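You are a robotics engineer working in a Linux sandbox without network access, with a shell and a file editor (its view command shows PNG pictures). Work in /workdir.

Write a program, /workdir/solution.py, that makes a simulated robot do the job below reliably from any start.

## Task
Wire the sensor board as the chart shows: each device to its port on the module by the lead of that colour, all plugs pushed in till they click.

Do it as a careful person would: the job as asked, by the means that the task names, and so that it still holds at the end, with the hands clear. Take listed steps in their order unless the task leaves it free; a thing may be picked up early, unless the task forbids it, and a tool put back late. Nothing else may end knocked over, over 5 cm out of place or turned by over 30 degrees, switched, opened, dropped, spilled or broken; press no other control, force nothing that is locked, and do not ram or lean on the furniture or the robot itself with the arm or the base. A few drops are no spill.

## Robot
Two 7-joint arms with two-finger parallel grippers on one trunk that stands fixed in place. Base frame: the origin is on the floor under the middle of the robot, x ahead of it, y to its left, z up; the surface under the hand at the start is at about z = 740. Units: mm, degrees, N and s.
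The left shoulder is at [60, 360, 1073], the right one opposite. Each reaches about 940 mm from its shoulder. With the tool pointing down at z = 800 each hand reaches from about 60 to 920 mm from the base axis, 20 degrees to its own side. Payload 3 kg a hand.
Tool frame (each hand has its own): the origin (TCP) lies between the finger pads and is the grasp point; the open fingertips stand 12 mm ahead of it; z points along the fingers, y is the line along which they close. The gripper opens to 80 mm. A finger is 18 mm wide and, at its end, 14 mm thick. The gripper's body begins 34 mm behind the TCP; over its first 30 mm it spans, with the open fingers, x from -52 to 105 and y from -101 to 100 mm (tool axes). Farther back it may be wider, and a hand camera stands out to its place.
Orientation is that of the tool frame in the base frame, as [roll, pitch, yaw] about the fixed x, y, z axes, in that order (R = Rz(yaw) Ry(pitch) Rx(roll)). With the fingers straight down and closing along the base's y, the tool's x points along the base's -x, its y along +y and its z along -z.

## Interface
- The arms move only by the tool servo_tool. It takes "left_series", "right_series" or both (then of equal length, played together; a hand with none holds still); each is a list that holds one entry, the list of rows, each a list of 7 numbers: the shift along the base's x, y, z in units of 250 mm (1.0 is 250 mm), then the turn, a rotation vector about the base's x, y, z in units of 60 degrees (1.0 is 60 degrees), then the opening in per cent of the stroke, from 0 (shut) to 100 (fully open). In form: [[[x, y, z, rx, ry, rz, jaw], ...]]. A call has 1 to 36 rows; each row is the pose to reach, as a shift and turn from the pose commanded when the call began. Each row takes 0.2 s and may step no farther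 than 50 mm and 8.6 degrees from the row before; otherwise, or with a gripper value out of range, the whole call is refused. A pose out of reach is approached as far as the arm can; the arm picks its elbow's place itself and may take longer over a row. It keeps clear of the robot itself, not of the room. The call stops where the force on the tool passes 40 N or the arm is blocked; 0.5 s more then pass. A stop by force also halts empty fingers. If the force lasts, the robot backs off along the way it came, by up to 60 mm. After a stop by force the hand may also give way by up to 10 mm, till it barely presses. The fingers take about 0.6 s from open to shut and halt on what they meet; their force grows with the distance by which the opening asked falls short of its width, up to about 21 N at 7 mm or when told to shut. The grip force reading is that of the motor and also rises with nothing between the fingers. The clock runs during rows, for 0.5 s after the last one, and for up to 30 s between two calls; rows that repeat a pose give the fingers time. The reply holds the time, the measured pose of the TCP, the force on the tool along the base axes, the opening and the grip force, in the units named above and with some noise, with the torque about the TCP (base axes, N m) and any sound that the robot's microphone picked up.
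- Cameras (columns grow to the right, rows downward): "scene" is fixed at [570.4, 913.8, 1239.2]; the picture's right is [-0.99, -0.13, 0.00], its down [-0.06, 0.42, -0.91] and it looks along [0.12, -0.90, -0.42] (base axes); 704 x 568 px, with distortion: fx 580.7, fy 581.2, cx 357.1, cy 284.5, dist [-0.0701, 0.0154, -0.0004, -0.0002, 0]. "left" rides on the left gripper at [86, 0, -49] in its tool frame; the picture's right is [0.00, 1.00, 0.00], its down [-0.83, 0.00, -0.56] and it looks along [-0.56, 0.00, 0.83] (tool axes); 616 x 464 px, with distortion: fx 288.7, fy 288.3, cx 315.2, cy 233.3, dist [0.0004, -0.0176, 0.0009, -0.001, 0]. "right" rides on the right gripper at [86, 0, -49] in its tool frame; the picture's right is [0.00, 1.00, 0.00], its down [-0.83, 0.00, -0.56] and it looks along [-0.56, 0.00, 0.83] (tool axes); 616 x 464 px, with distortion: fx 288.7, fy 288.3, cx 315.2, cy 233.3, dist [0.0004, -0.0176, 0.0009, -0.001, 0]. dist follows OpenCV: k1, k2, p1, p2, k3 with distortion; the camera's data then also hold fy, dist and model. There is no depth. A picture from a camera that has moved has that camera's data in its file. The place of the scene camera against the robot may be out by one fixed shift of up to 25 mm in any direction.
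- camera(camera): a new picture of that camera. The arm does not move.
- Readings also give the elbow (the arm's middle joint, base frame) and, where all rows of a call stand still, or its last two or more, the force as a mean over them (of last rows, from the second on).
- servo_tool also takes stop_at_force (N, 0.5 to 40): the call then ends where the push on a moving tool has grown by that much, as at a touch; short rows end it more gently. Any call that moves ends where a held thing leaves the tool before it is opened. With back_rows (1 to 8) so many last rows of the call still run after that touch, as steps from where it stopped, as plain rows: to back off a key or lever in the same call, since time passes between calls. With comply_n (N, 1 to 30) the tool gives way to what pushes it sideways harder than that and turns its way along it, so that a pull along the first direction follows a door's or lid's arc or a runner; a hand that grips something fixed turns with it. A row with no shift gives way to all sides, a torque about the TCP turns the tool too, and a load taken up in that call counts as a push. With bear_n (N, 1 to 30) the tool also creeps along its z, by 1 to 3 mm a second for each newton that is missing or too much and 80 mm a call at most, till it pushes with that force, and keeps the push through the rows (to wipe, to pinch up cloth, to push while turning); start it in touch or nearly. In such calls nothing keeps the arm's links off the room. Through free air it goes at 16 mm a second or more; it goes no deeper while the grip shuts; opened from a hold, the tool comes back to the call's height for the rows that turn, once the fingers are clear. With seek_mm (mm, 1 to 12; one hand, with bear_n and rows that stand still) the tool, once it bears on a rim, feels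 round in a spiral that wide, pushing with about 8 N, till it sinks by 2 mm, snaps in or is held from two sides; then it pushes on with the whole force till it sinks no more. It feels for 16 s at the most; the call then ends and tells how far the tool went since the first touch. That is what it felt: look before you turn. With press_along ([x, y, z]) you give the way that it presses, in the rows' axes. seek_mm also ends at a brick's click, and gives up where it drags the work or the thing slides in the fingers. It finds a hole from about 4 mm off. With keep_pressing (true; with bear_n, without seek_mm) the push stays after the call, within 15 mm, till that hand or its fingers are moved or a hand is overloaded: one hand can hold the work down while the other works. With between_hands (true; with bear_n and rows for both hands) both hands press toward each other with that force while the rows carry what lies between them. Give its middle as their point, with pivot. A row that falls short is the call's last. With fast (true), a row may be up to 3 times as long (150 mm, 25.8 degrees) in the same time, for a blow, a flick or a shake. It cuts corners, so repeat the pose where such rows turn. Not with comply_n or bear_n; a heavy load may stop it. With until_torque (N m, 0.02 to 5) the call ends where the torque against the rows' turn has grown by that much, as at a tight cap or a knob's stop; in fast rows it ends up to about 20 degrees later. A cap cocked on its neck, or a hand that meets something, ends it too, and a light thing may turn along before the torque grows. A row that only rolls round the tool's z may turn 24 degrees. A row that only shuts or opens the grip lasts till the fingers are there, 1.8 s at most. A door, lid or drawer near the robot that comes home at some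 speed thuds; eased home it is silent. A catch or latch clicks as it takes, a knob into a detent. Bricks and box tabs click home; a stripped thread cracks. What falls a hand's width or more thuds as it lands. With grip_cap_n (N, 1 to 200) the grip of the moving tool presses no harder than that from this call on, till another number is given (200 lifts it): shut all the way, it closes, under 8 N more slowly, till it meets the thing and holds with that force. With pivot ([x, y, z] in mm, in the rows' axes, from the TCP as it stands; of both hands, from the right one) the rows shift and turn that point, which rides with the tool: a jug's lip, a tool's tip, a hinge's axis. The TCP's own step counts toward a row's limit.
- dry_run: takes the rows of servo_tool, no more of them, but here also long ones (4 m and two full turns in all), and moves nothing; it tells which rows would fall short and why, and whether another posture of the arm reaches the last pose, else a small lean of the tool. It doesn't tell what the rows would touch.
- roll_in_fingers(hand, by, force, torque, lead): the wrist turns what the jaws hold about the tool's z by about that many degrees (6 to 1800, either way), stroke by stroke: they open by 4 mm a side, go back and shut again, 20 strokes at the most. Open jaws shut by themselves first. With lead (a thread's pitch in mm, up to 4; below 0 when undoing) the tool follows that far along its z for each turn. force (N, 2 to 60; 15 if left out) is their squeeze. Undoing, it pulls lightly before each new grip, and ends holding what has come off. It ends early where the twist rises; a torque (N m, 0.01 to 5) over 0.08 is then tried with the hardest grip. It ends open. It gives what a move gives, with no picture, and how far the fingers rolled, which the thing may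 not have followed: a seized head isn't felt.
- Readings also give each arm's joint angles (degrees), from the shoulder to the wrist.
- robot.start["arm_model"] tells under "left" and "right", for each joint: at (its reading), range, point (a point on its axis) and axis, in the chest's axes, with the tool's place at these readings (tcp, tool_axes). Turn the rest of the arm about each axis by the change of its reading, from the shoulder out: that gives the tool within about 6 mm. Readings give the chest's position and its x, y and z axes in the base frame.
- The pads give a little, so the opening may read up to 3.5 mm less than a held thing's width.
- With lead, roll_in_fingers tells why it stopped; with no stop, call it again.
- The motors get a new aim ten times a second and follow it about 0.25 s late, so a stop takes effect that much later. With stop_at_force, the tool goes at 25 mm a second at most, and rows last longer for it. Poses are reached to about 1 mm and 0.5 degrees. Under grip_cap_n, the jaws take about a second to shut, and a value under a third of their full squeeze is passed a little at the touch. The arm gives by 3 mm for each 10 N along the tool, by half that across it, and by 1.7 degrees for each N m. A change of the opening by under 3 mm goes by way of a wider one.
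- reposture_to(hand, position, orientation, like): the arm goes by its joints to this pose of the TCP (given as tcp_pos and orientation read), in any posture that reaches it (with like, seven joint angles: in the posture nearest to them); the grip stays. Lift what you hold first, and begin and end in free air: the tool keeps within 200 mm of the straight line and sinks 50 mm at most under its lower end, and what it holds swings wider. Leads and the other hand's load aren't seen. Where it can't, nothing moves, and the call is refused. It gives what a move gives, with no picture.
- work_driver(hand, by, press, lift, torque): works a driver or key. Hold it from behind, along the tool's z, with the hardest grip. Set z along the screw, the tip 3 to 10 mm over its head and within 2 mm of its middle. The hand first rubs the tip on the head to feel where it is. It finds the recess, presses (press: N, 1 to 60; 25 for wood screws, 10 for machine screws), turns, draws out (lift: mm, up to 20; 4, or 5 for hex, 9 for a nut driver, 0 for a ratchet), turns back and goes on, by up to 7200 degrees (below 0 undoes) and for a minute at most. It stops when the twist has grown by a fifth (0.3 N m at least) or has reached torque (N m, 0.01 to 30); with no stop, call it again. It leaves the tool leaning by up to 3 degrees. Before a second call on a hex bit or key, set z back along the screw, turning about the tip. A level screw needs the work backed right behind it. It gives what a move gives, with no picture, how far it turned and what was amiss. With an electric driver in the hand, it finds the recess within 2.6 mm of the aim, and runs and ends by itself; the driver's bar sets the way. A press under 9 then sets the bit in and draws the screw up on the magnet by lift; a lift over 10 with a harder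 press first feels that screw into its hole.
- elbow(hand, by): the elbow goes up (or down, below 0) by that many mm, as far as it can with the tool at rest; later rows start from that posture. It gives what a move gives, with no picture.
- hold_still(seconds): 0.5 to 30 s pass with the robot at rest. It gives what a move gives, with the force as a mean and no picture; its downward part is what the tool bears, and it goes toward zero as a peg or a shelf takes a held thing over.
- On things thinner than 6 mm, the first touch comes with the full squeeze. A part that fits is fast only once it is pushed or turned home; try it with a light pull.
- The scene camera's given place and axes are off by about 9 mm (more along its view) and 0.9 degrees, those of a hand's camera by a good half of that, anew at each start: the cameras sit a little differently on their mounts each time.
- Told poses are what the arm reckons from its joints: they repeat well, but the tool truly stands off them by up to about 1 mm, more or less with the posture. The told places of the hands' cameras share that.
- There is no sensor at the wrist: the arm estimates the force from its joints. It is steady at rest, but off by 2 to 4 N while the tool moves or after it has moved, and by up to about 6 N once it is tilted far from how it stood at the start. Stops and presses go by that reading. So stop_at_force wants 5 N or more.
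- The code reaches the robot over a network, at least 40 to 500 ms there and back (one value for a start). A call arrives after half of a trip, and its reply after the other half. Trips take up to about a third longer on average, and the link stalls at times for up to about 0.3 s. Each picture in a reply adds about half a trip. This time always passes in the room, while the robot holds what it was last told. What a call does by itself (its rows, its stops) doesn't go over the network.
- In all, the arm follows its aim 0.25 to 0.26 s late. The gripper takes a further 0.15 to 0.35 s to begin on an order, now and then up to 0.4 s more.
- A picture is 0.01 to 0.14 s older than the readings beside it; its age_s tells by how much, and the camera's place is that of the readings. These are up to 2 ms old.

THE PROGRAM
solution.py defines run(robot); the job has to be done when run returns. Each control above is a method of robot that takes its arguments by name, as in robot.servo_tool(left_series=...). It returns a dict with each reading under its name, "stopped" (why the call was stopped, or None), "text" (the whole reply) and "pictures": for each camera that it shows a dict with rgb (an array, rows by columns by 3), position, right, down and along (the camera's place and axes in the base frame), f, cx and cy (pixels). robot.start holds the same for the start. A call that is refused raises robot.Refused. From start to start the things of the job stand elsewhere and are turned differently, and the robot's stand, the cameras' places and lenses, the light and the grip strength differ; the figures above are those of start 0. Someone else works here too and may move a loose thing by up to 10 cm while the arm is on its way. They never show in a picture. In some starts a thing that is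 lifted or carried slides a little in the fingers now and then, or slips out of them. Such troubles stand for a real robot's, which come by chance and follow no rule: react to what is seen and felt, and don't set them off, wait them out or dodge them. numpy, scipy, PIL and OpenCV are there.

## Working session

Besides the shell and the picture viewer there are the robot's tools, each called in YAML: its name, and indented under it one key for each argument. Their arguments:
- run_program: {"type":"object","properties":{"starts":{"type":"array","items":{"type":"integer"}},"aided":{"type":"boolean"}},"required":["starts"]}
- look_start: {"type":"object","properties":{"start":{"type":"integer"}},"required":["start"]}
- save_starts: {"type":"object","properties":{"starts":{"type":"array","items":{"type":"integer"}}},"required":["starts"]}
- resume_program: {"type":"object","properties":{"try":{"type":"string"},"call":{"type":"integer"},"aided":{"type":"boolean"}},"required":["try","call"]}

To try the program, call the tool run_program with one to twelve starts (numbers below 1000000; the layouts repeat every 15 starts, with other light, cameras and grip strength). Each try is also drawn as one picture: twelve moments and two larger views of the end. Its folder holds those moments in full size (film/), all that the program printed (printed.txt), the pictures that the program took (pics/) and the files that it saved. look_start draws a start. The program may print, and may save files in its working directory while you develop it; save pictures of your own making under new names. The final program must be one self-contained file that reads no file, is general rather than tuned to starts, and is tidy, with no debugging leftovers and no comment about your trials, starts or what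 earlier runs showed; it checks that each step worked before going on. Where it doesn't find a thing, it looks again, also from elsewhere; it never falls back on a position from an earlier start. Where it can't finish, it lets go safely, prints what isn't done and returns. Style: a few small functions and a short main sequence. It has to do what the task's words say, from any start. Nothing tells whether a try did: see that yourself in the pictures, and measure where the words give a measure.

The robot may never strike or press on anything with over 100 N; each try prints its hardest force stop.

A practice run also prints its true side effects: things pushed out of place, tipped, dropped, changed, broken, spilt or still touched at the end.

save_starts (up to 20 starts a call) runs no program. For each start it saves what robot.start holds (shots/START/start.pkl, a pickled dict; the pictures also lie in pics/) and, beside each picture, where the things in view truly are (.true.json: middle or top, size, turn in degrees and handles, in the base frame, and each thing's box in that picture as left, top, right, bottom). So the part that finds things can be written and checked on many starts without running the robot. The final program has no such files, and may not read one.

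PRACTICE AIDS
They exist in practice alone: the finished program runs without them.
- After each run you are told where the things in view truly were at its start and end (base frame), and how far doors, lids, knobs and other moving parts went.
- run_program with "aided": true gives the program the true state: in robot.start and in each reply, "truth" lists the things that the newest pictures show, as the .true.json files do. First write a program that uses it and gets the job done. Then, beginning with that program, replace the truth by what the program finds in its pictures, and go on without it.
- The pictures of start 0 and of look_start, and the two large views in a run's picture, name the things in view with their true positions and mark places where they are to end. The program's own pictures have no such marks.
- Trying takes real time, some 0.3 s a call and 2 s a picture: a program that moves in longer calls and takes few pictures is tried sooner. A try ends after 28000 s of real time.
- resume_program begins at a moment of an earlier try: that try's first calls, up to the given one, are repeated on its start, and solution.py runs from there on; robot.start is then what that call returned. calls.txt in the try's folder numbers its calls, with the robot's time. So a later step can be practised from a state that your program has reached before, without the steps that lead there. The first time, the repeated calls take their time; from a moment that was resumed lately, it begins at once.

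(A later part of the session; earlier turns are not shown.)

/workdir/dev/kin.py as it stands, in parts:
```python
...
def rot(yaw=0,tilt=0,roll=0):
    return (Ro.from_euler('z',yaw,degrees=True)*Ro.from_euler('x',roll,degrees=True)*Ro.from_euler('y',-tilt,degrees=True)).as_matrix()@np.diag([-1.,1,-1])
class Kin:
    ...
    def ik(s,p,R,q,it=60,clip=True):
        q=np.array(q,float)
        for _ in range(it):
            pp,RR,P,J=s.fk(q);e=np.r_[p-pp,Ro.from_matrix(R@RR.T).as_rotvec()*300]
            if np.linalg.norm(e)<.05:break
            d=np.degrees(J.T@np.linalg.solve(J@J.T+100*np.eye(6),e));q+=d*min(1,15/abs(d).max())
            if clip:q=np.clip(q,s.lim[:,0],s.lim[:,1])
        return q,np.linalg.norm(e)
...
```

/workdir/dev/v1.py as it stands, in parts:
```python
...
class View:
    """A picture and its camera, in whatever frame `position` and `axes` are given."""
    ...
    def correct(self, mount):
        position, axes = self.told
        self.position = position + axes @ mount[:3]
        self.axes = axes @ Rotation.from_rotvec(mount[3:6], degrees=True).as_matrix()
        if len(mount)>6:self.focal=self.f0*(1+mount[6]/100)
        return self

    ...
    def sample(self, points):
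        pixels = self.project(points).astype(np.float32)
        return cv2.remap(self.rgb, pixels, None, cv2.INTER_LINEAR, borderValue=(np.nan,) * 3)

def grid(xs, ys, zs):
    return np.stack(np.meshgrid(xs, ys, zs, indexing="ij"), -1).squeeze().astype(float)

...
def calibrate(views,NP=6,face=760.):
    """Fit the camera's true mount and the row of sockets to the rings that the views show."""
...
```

View /workdir/v/a.png

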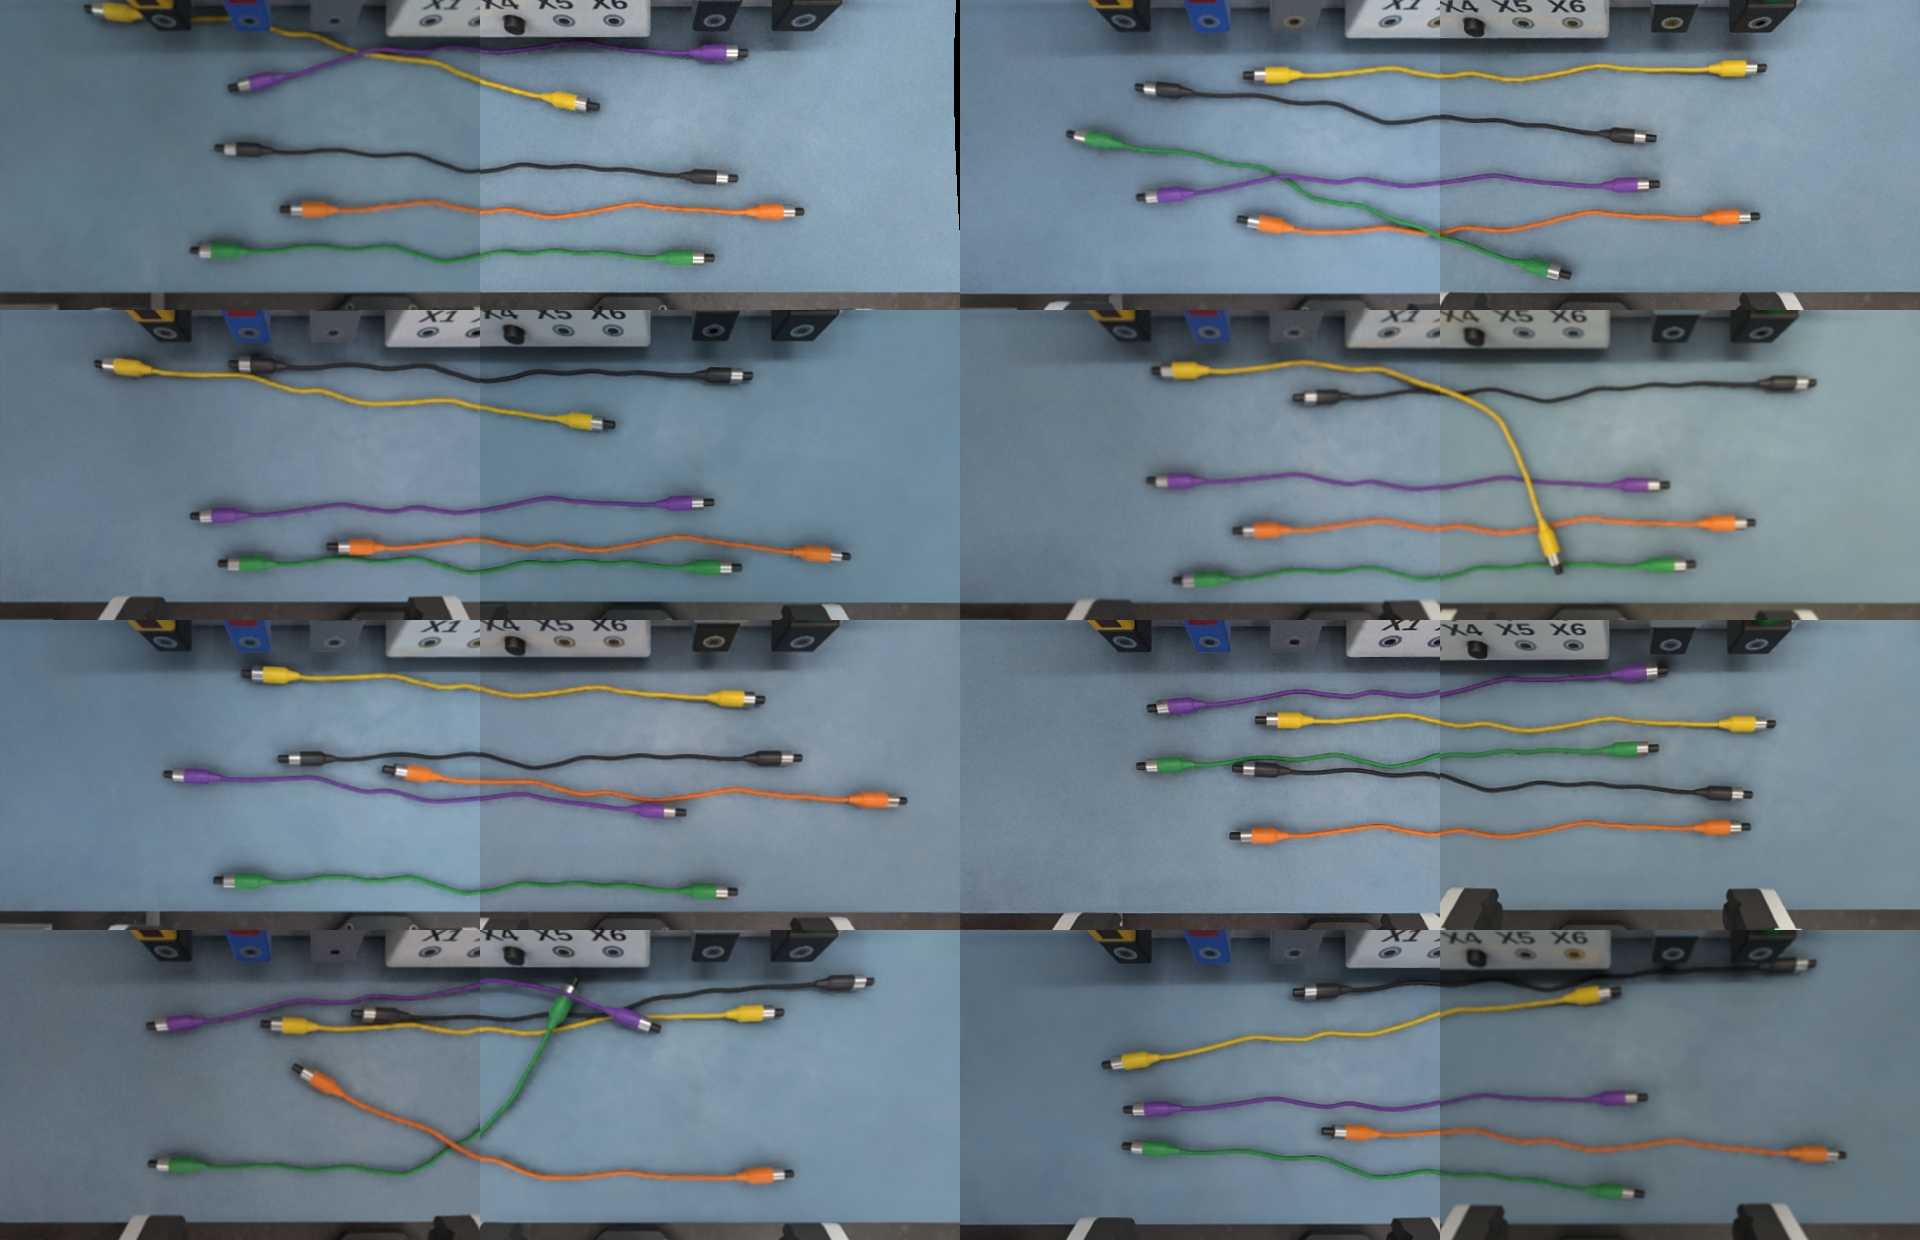

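run_program:
  starts: [8,9,10,11,12,13,14]

```text
start 8: the program ran to its end; ended at 44 s after 33 calls; force stops 0; side effects: none; picture: runs/008_start8/film.png
truly, at the start (base frame, mm): yellow lead middle [754.0, 160.0, 743.0]; yellow plug middle [759.0, 392.0, 747.0], turned 154.0 degrees; yellow plug middle [748.0, -73.0, 747.0], turned 166.0 degrees; green lead middle [558.0, 119.0, 743.0]; green plug middle [545.0, 352.0, 747.0], turned 170.0 degrees; green plug middle [569.0, -113.0, 747.0], turned 169.0 degrees; purple lead middle [643.0, 133.0, 743.0]; purple plug middle [664.0, 365.0, 747.0], turned 147.0 degrees; purple plug middle [621.0, -98.0, 747.0], turned 163.0 degrees; orange lead middle [719.0, 79.0, 743.0]; orange plug middle [721.0, 311.0, 747.0], turned 152.0 degrees; orange plug middle [715.0, -154.0, 747.0], turned -80.0 degrees; black lead middle [702.0, -34.0, 743.0]; black plug middle [665.0, 195.0, 747.0], turned 172.0 degrees; black plug middle [743.0, -263.0, 747.0], turned 174.0 degrees; thumb nut middle [610.0, -495.0, 753.0], turned -90.0 degrees
truly, at the end (base frame, mm): yellow lead middle [754.0, 160.0, 743.0]; yellow plug middle [759.0, 392.0, 747.0], turned 154.0 degrees; yellow plug middle [748.0, -73.0, 747.0], turned 166.0 degrees; green lead middle [558.0, 119.0, 743.0]; green plug middle [545.0, 352.0, 747.0], turned 170.0 degrees; green plug middle [569.0, -113.0, 747.0], turned 169.0 degrees; purple lead middle [643.0, 133.0, 743.0]; purple plug middle [664.0, 365.0, 747.0], turned 147.0 degrees; purple plug middle [621.0, -98.0, 747.0], turned 163.0 degrees; orange lead middle [719.0, 79.0, 743.0]; orange plug middle [721.0, 311.0, 747.0], turned 152.0 degrees; orange plug middle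 [715.0, -154.0, 747.0], turned -80.0 degrees; black lead middle [702.0, -34.0, 743.0]; black plug middle [665.0, 195.0, 747.0], turned 172.0 degrees; black plug middle [743.0, -263.0, 747.0], turned 174.0 degrees; thumb nut middle [610.0, -495.0, 753.0], turned -90.0 degrees

start 9: the program ran to its end; ended at 38 s after 33 calls; force stops 0; side effects: none; picture: runs/008_start9/film.png
truly, at the start (base frame, mm): yellow lead middle [757.0, 5.0, 743.0]; yellow plug middle [755.0, 237.0, 747.0], turned 156.0 degrees; yellow plug middle [758.0, -228.0, 747.0], turned 168.0 degrees; green lead middle [559.0, 155.0, 743.0]; green plug middle [549.0, 387.0, 747.0], turned 169.0 degrees; green plug middle [567.0, -77.0, 747.0], turned 168.0 degrees; purple lead middle [648.0, 130.0, 743.0]; purple plug middle [674.0, 361.0, 747.0], turned 145.0 degrees; purple plug middle [620.0, -101.0, 747.0], turned 159.0 degrees; orange lead middle [590.0, -53.0, 743.0]; orange plug middle [587.0, 180.0, 747.0], turned 146.0 degrees; orange plug middle [591.0, -285.0, 747.0], turned 168.0 degrees; black lead middle [634.0, 150.0, 745.0]; black plug middle [617.0, 380.0, 747.0], turned -2.0 degrees; black plug middle [678.0, -78.0, 747.0], turned -165.0 degrees
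truly, at the end (base frame, mm): yellow lead middle [757.0, 5.0, 743.0]; yellow plug middle [755.0, 237.0, 747.0], turned 156.0 degrees; yellow plug middle [758.0, -228.0, 747.0], turned 168.0 degrees; green lead middle [559.0, 155.0, 743.0]; green plug middle [549.0, 387.0, 747.0], turned 169.0 degrees; green plug middle [567.0, -77.0, 747.0], turned 168.0 degrees; purple lead middle [648.0, 130.0, 743.0]; purple plug middle [674.0, 361.0, 747.0], turned 145.0 degrees; purple plug middle [620.0, -101.0, 747.0], turned 159.0 degrees; orange lead middle [590.0, -53.0, 743.0]; orange plug middle [587.0, 180.0, 747.0], turned 146.0 degrees; orange plug middle [591.0, -285.0, 747.0], turned 168.0 degrees; black lead middle [634.0, 150.0, 745.0]; black plug middle [617.0, 380.0, 747.0], turned -2.0 degrees; black plug middle [678.0, -78.0, 747.0], turned -165.0 degrees; thumb nut middle [610.0, -495.0, 753.0], turned -90.0 degrees

start 10: the program ran to its end; ended at 46 s after 33 calls; force stops 0; side effects: none; picture: runs/008_start10/film.png
truly, at the start (base frame, mm): yellow lead middle [710.0, 119.0, 743.0]; yellow plug middle [735.0, 350.0, 747.0], turned 149.0 degrees; yellow plug middle [684.0, -112.0, 747.0], turned 161.0 degrees; green lead middle [573.0, 141.0, 743.0]; green plug middle [573.0, 373.0, 747.0], turned 167.0 degrees; green plug middle [572.0, -92.0, 747.0], turned 166.0 degrees; purple lead middle [633.0, 113.0, 743.0]; purple plug middle [623.0, 345.0, 747.0], turned 158.0 degrees; purple plug middle [642.0, -119.0, 747.0], turned 170.0 degrees; orange lead middle [597.0, 21.0, 743.0]; orange plug middle [597.0, 253.0, 747.0], turned 155.0 degrees; orange plug middle [594.0, -212.0, 747.0], turned 167.0 degrees; black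 lead middle [756.0, -91.0, 743.0]; black plug middle [736.0, 140.0, 747.0], turned 172.0 degrees; black plug middle [774.0, -323.0, 747.0], turned 171.0 degrees
truly, at the end (base frame, mm): yellow lead middle [710.0, 119.0, 743.0]; yellow plug middle [735.0, 350.0, 747.0], turned 149.0 degrees; yellow plug middle [684.0, -112.0, 747.0], turned 161.0 degrees; green lead middle [573.0, 141.0, 743.0]; green plug middle [573.0, 373.0, 747.0], turned 167.0 degrees; green plug middle [572.0, -92.0, 747.0], turned 166.0 degrees; purple lead middle [633.0, 113.0, 743.0]; purple plug middle [623.0, 345.0, 747.0], turned 158.0 degrees; purple plug middle [642.0, -119.0, 747.0], turned 170.0 degrees; orange lead middle [597.0, 21.0, 743.0]; orange plug middle [597.0, 253.0, 747.0], turned 155.0 degrees; orange plug middle [594.0, -212.0, 747.0], turned 167.0 degrees; black lead middle [756.0, -91.0, 743.0]; black plug middle [736.0, 140.0, 747.0], turned 172.0 degrees; black plug middle [774.0, -323.0, 747.0], turned 171.0 degrees; thumb nut middle [610.0, -495.0, 753.0], turned -90.0 degrees

start 11: the program ran to its end; ended at 38 s after 33 calls; force stops 0; side effects: none; picture: runs/008_start11/film.png
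truly, at the start (base frame, mm): yellow lead middle [717.0, -15.0, 745.0]; yellow plug middle [740.0, 214.0, 747.0], turned 171.0 degrees; yellow plug middle [717.0, -244.0, 747.0], turned -6.0 degrees; green lead middle [559.0, 85.0, 743.0]; green plug middle [562.0, 317.0, 747.0], turned 167.0 degrees; green plug middle [556.0, -148.0, 747.0], turned 165.0 degrees; purple lead middle [721.0, 204.0, 745.0]; purple plug middle [688.0, 434.0, 747.0], turned 50.0 degrees; purple plug middle [756.0, -26.0, 747.0], turned -68.0 degrees; orange lead middle [580.0, -4.0, 743.0]; orange plug middle [590.0, 228.0, 747.0], turned 153.0 degrees; orange plug middle [569.0, -236.0, 747.0], turned 165.0 degrees; black lead middle [709.0, -89.0, 743.0]; black plug middle [758.0, 134.0, 747.0], turned 169.0 degrees; black plug middle [659.0, -314.0, 747.0], turned 164.0 degrees; thumb nut middle [610.0, -495.0, 753.0], turned -90.0 degrees
truly, at the end (base frame, mm): yellow lead middle [717.0, -15.0, 745.0]; yellow plug middle [740.0, 214.0, 747.0], turned 171.0 degrees; yellow plug middle [717.0, -244.0, 747.0], turned -6.0 degrees; green lead middle [559.0, 85.0, 743.0]; green plug middle [562.0, 317.0, 747.0], turned 167.0 degrees; green plug middle [556.0, -148.0, 747.0], turned 165.0 degrees; purple lead middle [721.0, 204.0, 745.0]; purple plug middle [688.0, 434.0, 747.0], turned 50.0 degrees; purple plug middle [756.0, -26.0, 747.0], turned -68.0 degrees; orange lead middle [580.0, -4.0, 743.0]; orange plug middle [590.0, 228.0, 747.0], turned 153.0 degrees; orange plug middle [569.0, -236.0, 747.0], turned 165.0 degrees; black lead middle [709.0, -89.0, 743.0]; black plug middle [758.0, 134.0, 747.0], turned 169.0 degrees; black plug middle [659.0, -314.0, 747.0],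 turned 164.0 degrees; thumb nut middle [610.0, -495.0, 753.0], turned -90.0 degrees

start 12: the program ran to its end; ended at 42 s after 33 calls; force stops 0; side effects: none; picture: runs/008_start12/film.png
truly, at the start (base frame, mm): yellow lead middle [705.0, 131.0, 743.0]; yellow plug middle [717.0, 363.0, 747.0], turned 152.0 degrees; yellow plug middle [691.0, -102.0, 747.0], turned 164.0 degrees; green lead middle [542.0, 97.0, 743.0]; green plug middle [539.0, 330.0, 747.0], turned 168.0 degrees; green plug middle [545.0, -135.0, 747.0], turned 167.0 degrees; purple lead middle [621.0, 112.0, 743.0]; purple plug middle [599.0, 343.0, 747.0], turned 160.0 degrees; purple plug middle [641.0, -120.0, 747.0], turned 173.0 degrees; orange lead middle [592.0, 31.0, 743.0]; orange plug middle [581.0, 263.0, 747.0], turned 158.0 degrees; orange plug middle [601.0, -201.0, 747.0], turned 170.0 degrees; black lead middle [724.0, -51.0, 743.0]; black plug middle [741.0, 180.0, 747.0], turned 163.0 degrees; black plug middle [706.0, -283.0, 747.0], turned 162.0 degrees
truly, at the end (base frame, mm): yellow lead middle [705.0, 131.0, 743.0]; yellow plug middle [717.0, 363.0, 747.0], turned 152.0 degrees; yellow plug middle [691.0, -102.0, 747.0], turned 164.0 degrees; green lead middle [542.0, 97.0, 743.0]; green plug middle [539.0, 330.0, 747.0], turned 168.0 degrees; green plug middle [545.0, -135.0, 747.0], turned 167.0 degrees; purple lead middle [621.0, 112.0, 743.0]; purple plug middle [599.0, 343.0, 747.0], turned 160.0 degrees; purple plug middle [641.0, -120.0, 747.0], turned 173.0 degrees; orange lead middle [592.0, 31.0, 743.0]; orange plug middle [581.0, 263.0, 747.0], turned 158.0 degrees; orange plug middle [601.0, -201.0, 747.0],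 turned 170.0 degrees; black lead middle [724.0, -51.0, 743.0]; black plug middle [741.0, 180.0, 747.0], turned 163.0 degrees; black plug middle [706.0, -283.0, 747.0], turned 162.0 degrees; thumb nut middle [610.0, -495.0, 753.0], turned -90.0 degrees

start 13: the program ran to its end; ended at 49 s after 33 calls; force stops 0; side effects: none; picture: runs/008_start13/film.png
truly, at the start (base frame, mm): yellow lead middle [730.0, 175.0, 743.0]; yellow plug middle [749.0, 406.0, 747.0], turned 160.0 degrees; yellow plug middle [716.0, -56.0, 747.0], turned 168.0 degrees; green lead middle [627.0, 178.0, 743.0]; green plug middle [680.0, 404.0, 747.0], turned 161.0 degrees; green plug middle [556.0, -43.0, 747.0], turned 148.0 degrees; purple lead middle [735.0, 94.0, 744.0]; purple plug middle [719.0, 326.0, 747.0], turned 0.0 degrees; purple plug middle [751.0, -138.0, 747.0], turned -174.0 degrees; orange lead middle [607.0, -33.0, 744.0]; orange plug middle [581.0, 197.0, 747.0], turned 9.0 degrees; orange plug middle [595.0, -264.0, 747.0], turned 173.0 degrees; black lead middle [765.0, -75.0, 743.0]; black plug middle [742.0, 156.0, 747.0], turned 169.0 degrees; black plug middle [794.0, -306.0, 747.0], turned 169.0 degrees
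truly, at the end (base frame, mm): yellow lead middle [730.0, 175.0, 743.0]; yellow plug middle [749.0, 406.0, 747.0], turned 160.0 degrees; yellow plug middle [716.0, -56.0, 747.0], turned 168.0 degrees; green lead middle [627.0, 178.0, 743.0]; green plug middle [680.0, 404.0, 747.0], turned 161.0 degrees; green plug middle [556.0, -43.0, 747.0], turned 148.0 degrees; purple lead middle [735.0, 94.0, 744.0]; purple plug middle [719.0, 326.0, 747.0], turned 0.0 degrees; purple plug middle [751.0, -138.0, 747.0], turned -174.0 degrees; orange lead middle [607.0, -33.0, 744.0]; orange plug middle [581.0, 197.0, 747.0], turned 9.0 degrees; orange plug middle [595.0, -264.0, 747.0], turned 173.0 degrees; black lead middle [765.0, -75.0, 743.0]; black plug middle [742.0, 156.0, 747.0], turned 169.0 degrees; black plug middle [794.0, -306.0, 747.0], turned 169.0 degrees; thumb nut middle [610.0, -495.0, 753.0], turned -90.0 degrees

start 14: the program ran to its end; ended at 42 s after 33 calls; force stops 0; side effects: none; picture: runs/008_start14/film.png
truly, at the start (base frame, mm): yellow lead middle [691.0, 188.0, 743.0]; yellow plug middle [691.0, 419.0, 747.0], turned 154.0 degrees; yellow plug middle [646.0, -38.0, 747.0], turned 134.0 degrees; green lead middle [572.0, 140.0, 743.0]; green plug middle [571.0, 372.0, 747.0], turned 167.0 degrees; green plug middle [572.0, -93.0, 747.0], turned 165.0 degrees; purple lead middle [731.0, 92.0, 743.0]; purple plug middle [758.0, 323.0, 747.0], turned 136.0 degrees; purple plug middle [701.0, -138.0, 747.0], turned 159.0 degrees; orange lead middle [584.0, -18.0, 743.0]; orange plug middle [584.0, 215.0, 747.0], turned 172.0 degrees; orange plug middle [583.0, -250.0, 747.0], turned 166.0 degrees; black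 lead middle [715.0, -25.0, 745.0]; black plug middle [609.0, 164.0, 747.0], turned 51.0 degrees; black plug middle [717.0, -250.0, 747.0], turned 174.0 degrees
truly, at the end (base frame, mm): yellow lead middle [691.0, 188.0, 743.0]; yellow plug middle [691.0, 419.0, 747.0], turned 154.0 degrees; yellow plug middle [646.0, -38.0, 747.0], turned 134.0 degrees; green lead middle [572.0, 140.0, 743.0]; green plug middle [571.0, 372.0, 747.0], turned 167.0 degrees; green plug middle [572.0, -93.0, 747.0], turned 165.0 degrees; purple lead middle [731.0, 92.0, 743.0]; purple plug middle [758.0, 323.0, 747.0], turned 136.0 degrees; purple plug middle [701.0, -138.0, 747.0], turned 159.0 degrees; orange lead middle [584.0, -18.0, 743.0]; orange plug middle [584.0, 215.0, 747.0], turned 172.0 degrees; orange plug middle [583.0, -250.0, 747.0], turned 166.0 degrees; black lead middle [715.0, -25.0, 745.0]; black plug middle [609.0, 164.0, 747.0], turned 51.0 degrees; black plug middle [717.0, -250.0, 747.0], turned 174.0 degrees; thumb nut middle [610.0, -495.0, 753.0], turned -90.0 degrees
```

```bash
cd /workdir && cat > dev/t7.py <<'E'
import sys,pickle,time;sys.path.insert(0,'dev')
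from v1 import *
from PIL import Image
import glob
np.set_printoptions(precision=1,suppress=True,linewidth=220)
out=[];M={}
for s in range(15):
  L=pickle.load(open(glob.glob(f'runs/00[78]_start{s}/log.pkl')[0],'rb'))
  P=grid(np.arange(810,500,-1),np.arange(560,-400,-1),[745]);ims=[]
  for h in ('left','right'):
    V={t:View(r['pictures'][c]) for t,c,r in L if c==h}
    m,S,cnt,r=calibrate([V[k] for k in('cal0','cal4','cal1','cal5','cal2','cal3')])
    M[s,h]=m
    if s>7:print(s,h[0],m,S[0],len(S),'%.2f'%r.std())
    ims.append(V['home'].correct(m).sample(P))
  out.append(np.nan_to_num(np.where(P[...,1:2]>80,ims[0],ims[1])).astype(np.uint8))
pickle.dump(M,open('dev/mounts.pkl','wb'))
out=out[8:]+[out[0]*0]
Image.fromarray(np.vstack([np.hstack(out[i:i+2]) for i in range(0,8,2)])).save('v/a.png')
E
python3 dev/t7.py
```

```text
8 l [-3.5 -0.3 -6.1  0.3 -0.2  0.5] [763.8 -60.8 790. ] 8 0.23
8 r [  3.5  -2.7 -10.7  -0.5  -0.7   0.5] [ 763.4 -220.7  789.2] 7 0.20
9 l [ 1.1 -0.8 -3.2 -0.5 -0.5 -0. ] [761.8 -59.  787.6] 8 0.64
9 r [ 5.2 -5.1 -2.4  0.  -0.  -0.2] [ 766.2 -220.   788.5] 7 0.46
10 l [ 0.1 -4.2 -6.4 -0.1  0.4 -0.1] [764.7 -60.4 790.5] 8 0.29
10 r [-2.1  0.   5.4 -0.2  0.4 -0.4] [ 764.2 -220.2  788.7] 7 0.12
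11 l [-7.1  1.5  7.9  0.3  0.1 -0.5] [765.3 -59.1 788.5] 8 0.25
11 r [-3.8 -1.5  3.2  0.1 -0.1  0.1] [ 765.3 -219.6  788.6] 7 0.26
12 l [  2.3  -3.1 -17.4  -0.2  -0.7   0.4] [762.4 -60.  789.3] 8 0.43
12 r [ 1.9  1.9 -0.6  0.1  0.4 -0.1] [ 765.4 -220.5  788.9] 7 0.35
13 l [-0.8  3.2  7.9  0.2 -0.   0.4] [765.6 -60.1 789.3] 8 0.16
13 r [ 1.5  1.2 -8.1 -0.5 -0.3 -0. ] [ 764.5 -220.8  789. ] 7 0.10
14 l [ 2.8 -0.8 -1.6 -0.4 -0.1  0.5] [763.9 -61.4 791.5] 8 0.20
14 r [-2.3 -0.2  6.8  0.1  0.1  0.3] [ 764.8 -219.9  788.9] 7 0.08
```

View /workdir/v/a.png

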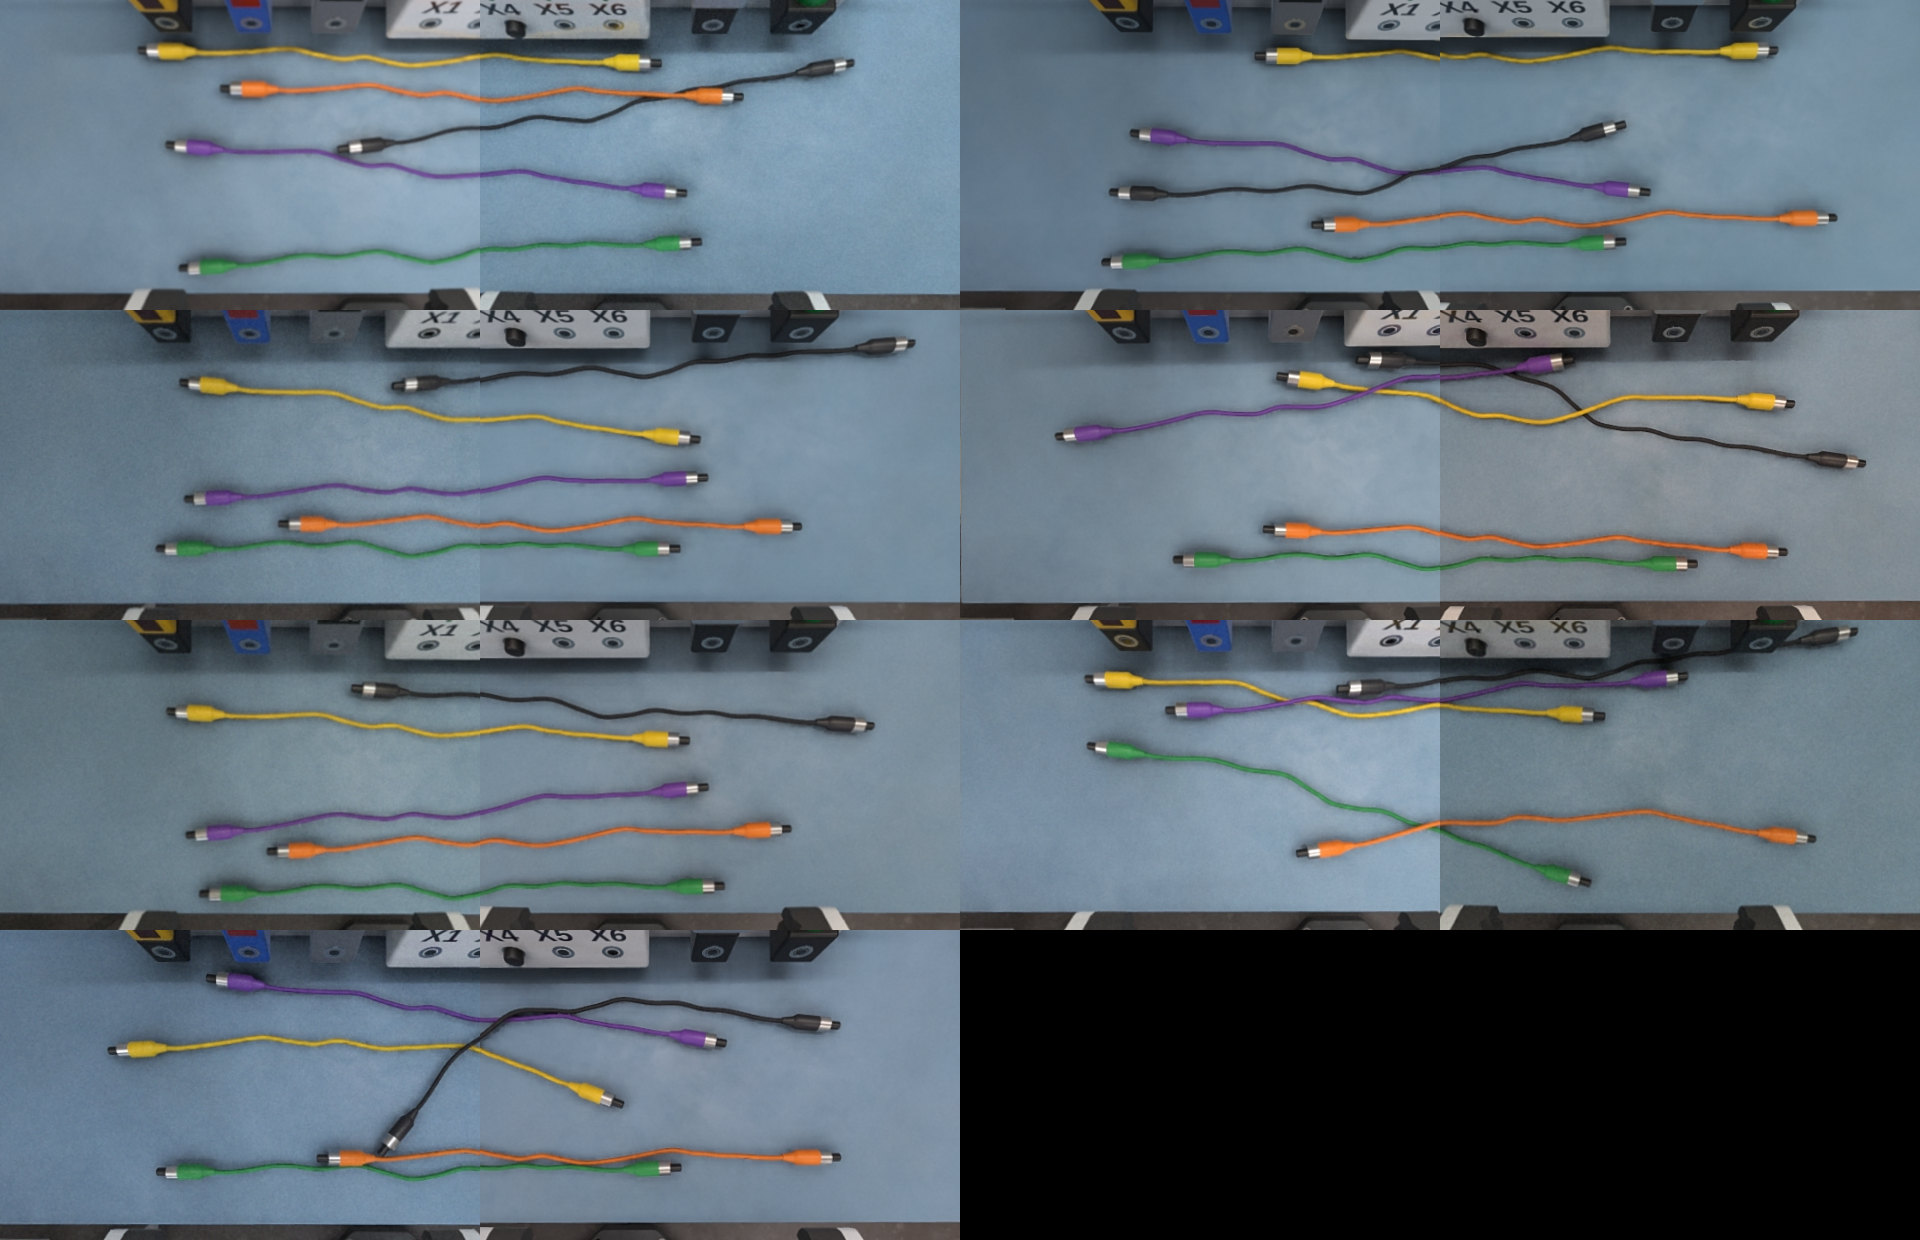

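```bash
cd /workdir && cat > dev/t8.py <<'E'
import sys,pickle,time,json;sys.path.insert(0,'dev')
from v1 import *
from PIL import Image
import glob
np.set_printoptions(precision=2,suppress=True,linewidth=220)
M=pickle.load(open('dev/mounts.pkl','rb'))
acc={}
for s in range(15):
  L=pickle.load(open(glob.glob(f'runs/00[78]_start{s}/log.pkl')[0],'rb'))
  T=json.load(open(f'shots/{s}/pics/000_scene.true.json'))['things']
  for h in ('left','right'):
    v=[View(r['pictures'][c]) for t,c,r in L if c==h and t=='home'][0].correct(M[s,h])
    bench=np.median(v.sample(grid(np.arange(540,720,3),v.position[1]+np.arange(-150,150,3),[740])).reshape(-1,3),0)
    acc.setdefault('benchabs',[]).append(bench)
    for c in ('yellow','green','purple','orange','black'):
        pl=[np.array(t['centre']) for t in T if t['name']==c+' plug']
        if len(pl)<2:continue
        pl.sort(key=lambda p:-p[1]);a,b=pl if h=='left' else pl[::-1]
        d=(a-b)/np.linalg.norm(a-b)
        for nm,o in ((c,-6),('collar',11),('nose',23)):
            px=np.median(v.sample(grid([-1,0,1],[-1,0,1],[0])+a+o*d).reshape(-1,3),0)
            acc.setdefault(nm,[]).append(px/bench)
    px=np.median(v.sample(grid([757,759,761],np.arange(-60,140,4),[740])).reshape(-1,3)[~np.isnan(v.sample(grid([757,759,761],np.arange(-60,140,4),[740])).reshape(-1,3)[:,0])],0)
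    acc.setdefault('shadow',[]).append(px/bench)
for k,a in acc.items():
    a=np.array(a);l=np.log(a+.02);f=np.c_[l[:,0]-l[:,2],l[:,1]-(l[:,0]+l[:,2])/2,a.mean(1)]
    print(k,len(a),'r-b, g-m, val:',*np.percentile(f,[2,15,50,85,98],axis=0).T)
E
python3 dev/t8.py
```

```text
benchabs 30 r-b, g-m, val: [-0.34 -0.3  -0.25 -0.21 -0.13] [0.01 0.02 0.03 0.04 0.05] [115.66 126.38 136.58 147.3  153.43]
yellow 30 r-b, g-m, val: [1.42 1.49 1.58 1.7  1.79] [0.39 0.41 0.45 0.51 0.55] [1.01 1.1  1.16 1.24 1.27]
collar 150 r-b, g-m, val: [0.14 0.27 0.31 0.35 1.01] [-0.15 -0.04 -0.02 -0.01  0.19] [0.63 0.99 1.37 1.59 1.71]
nose 150 r-b, g-m, val: [-0.01  0.2   0.28  0.3   0.34] [-0.06 -0.04 -0.03 -0.01  0.01] [0.24 0.36 0.45 0.55 0.87]
green 30 r-b, g-m, val: [0.04 0.05 0.09 0.11 0.13] [0.5  0.52 0.58 0.62 0.65] [0.59 0.65 0.71 0.74 0.75]
purple 30 r-b, g-m, val: [-0.01  0.02  0.03  0.04  0.05] [-0.58 -0.57 -0.53 -0.49 -0.46] [0.78 0.81 0.86 0.88 0.89]
orange 30 r-b, g-m, val: [1.37 1.43 1.49 1.56 1.66] [0.01 0.02 0.03 0.05 0.07] [0.97 1.06 1.1  1.12 1.12]
black 30 r-b, g-m, val: [0.25 0.27 0.29 0.3  0.32] [-0.06 -0.05 -0.04 -0.03 -0.02] [0.44 0.49 0.53 0.58 0.61]
shadow 30 r-b, g-m, val: [-0.06 -0.04 -0.02  0.12  0.33] [-0.26 -0.06 -0.    0.01  0.12] [0.31 0.42 0.59 0.69 0.76]
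```

```bash
cd /workdir && cat > dev/t9.py <<'E'
import sys;sys.path.insert(0,'dev')
from kin import *
K=Kin('left')
def hp(h,t=32):return rot(h+180,-t)
# continuation from the home posture, with nullspace pull away from limits
def track(q,p0,h0,p1,h1,t=32):
    n=int(max(np.linalg.norm(np.subtract(p1,p0))/40,abs(h1-h0)/10))+1
    for k in range(1,n+1):
        p=np.add(p0,np.subtract(p1,p0)*k/n);q,e=K.ik(p,hp(h0+(h1-h0)*k/n,t),q,25)
    return q,e
qh,e=K.ik(np.array([560,300,900.]),hp(60),[23,30,-14,128,-42,34,-70],200);print(qh,e)
for x in (560,640,720):
  print('x',x,'  y:',list(range(-200,700,100)))
  for h in (-45,-20,0,30,60,90,120,150,180):
    o=[]
    for y in range(-200,700,100):
        q,e=track(qh,[560,300,900],60,[x,y,756],h)
        m=min((q-K.lim[:,0]).min(),(K.lim[:,1]-q).min())
        o.append('  -- ' if e>1 else '%4d '%min(m,q[3]-27))
    print('%5d'%h,''.join(o))
E
python3 dev/t9.py
```

```text
[ 30.   8. -18. 139. -54.  35. -62.] 0.014508778465535327
x 560   y: [-200, -100, 0, 100, 200, 300, 400, 500, 600]
  -45   40   17   12    0    0    0    0    0   -- 
  -20   42   40   34   16    0    0    0    0    0 
    0   42   52   44   40   22    2    0    0    0 
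   30   36   49   57   51   46   42   27   11    1 
   60    8   43   54   57   47   42   41   37   31 
   90   --   34   48   56   55   48   44   44   49 
  120   --   11   43   52   58   56   52   52   56 
  150   --    6   41   50   55   58   59   57   53 
  180   --   30   44   51   55   57   57   54   49 
x 640   y: [-200, -100, 0, 100, 200, 300, 400, 500, 600]
  -45   29   37   13    7    0    0    0   --   -- 
  -20   33   42   31   28   10    0    0    0    0 
    0   32   44   44   34   33   16    2    0    0 
   30   16   41   50   54   45   36   32   32   27 
   60   --   31   45   53   57   55   48   41   35 
   90   --   --   36   47   53   57   57   56   54 
  120   --   --   17   40   48   52   53   52   49 
  150   --   --   --   36   44   47   48   47   43 
  180   --   --   20   38   44   46   46   43   37 
x 720   y: [-200, -100, 0, 100, 200, 300, 400, 500, 600]
  -45   14   27   33   --    4    2   --   --   -- 
  -20   14   33   39   31   17   18   14    5   -- 
    0   --   34   43   38   28   23   22   16    5 
   30   --   27   41   47   48   40   32   28   29 
   60   --   --   32   43   49   51   52   48   45 
   90   --   --   --   33   42   46   48   47   45 
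  120   --   --   --   --   33   39   41   41   37 
  150   --   --   --   --   10   30   33   31   23 
  180   --   --   --   --    7   23   24   14   -- 
```

```bash
cd /workdir && cat > dev/t10.py <<'E'
import sys,pickle,time,json;sys.path.insert(0,'dev')
from v1 import *
from PIL import Image
import glob
M=pickle.load(open('dev/mounts.pkl','rb'))
ims=[]
for s in (0,3,7,12):
  L=pickle.load(open(glob.glob(f'runs/00[78]_start{s}/log.pkl')[0],'rb'))
  ims.append([r['pictures'][c]['rgb'] for t,c,r in L if t=='chart'][0][100:420,80:480])
top=np.hstack(ims)
L=pickle.load(open('runs/006_start0/log.pkl','rb'))
print([(c) for t,c,r in L])
ims=[]
for i,h,y in ((0,'left',340),(2,'right',-124),(1,'left',340),(3,'right',-124)):
    v=View(L[i][2]['pictures'][h]).correct(M[0,h])
    x=560 if h=='left' else 553
    im=v.sample(grid(x+np.arange(-20,20,.1),y+np.arange(-40,40,.1)*(1 if h=='left' else -1),[747.5]))
    im=np.nan_to_num(im).astype(np.uint8);im[:12,::50]=255;im[:25,::100]=255;im[::50,:10]=255;ims.append(im)
Image.fromarray(np.vstack([top,np.hstack(ims[:2]),np.hstack(ims[2:])])).save('v/a.png')
E
python3 dev/t10.py
```

```text
['left', 'left', 'right', 'right', 'scene', 'left', 'left', 'left', 'right', 'right', 'right', 'scene']
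```

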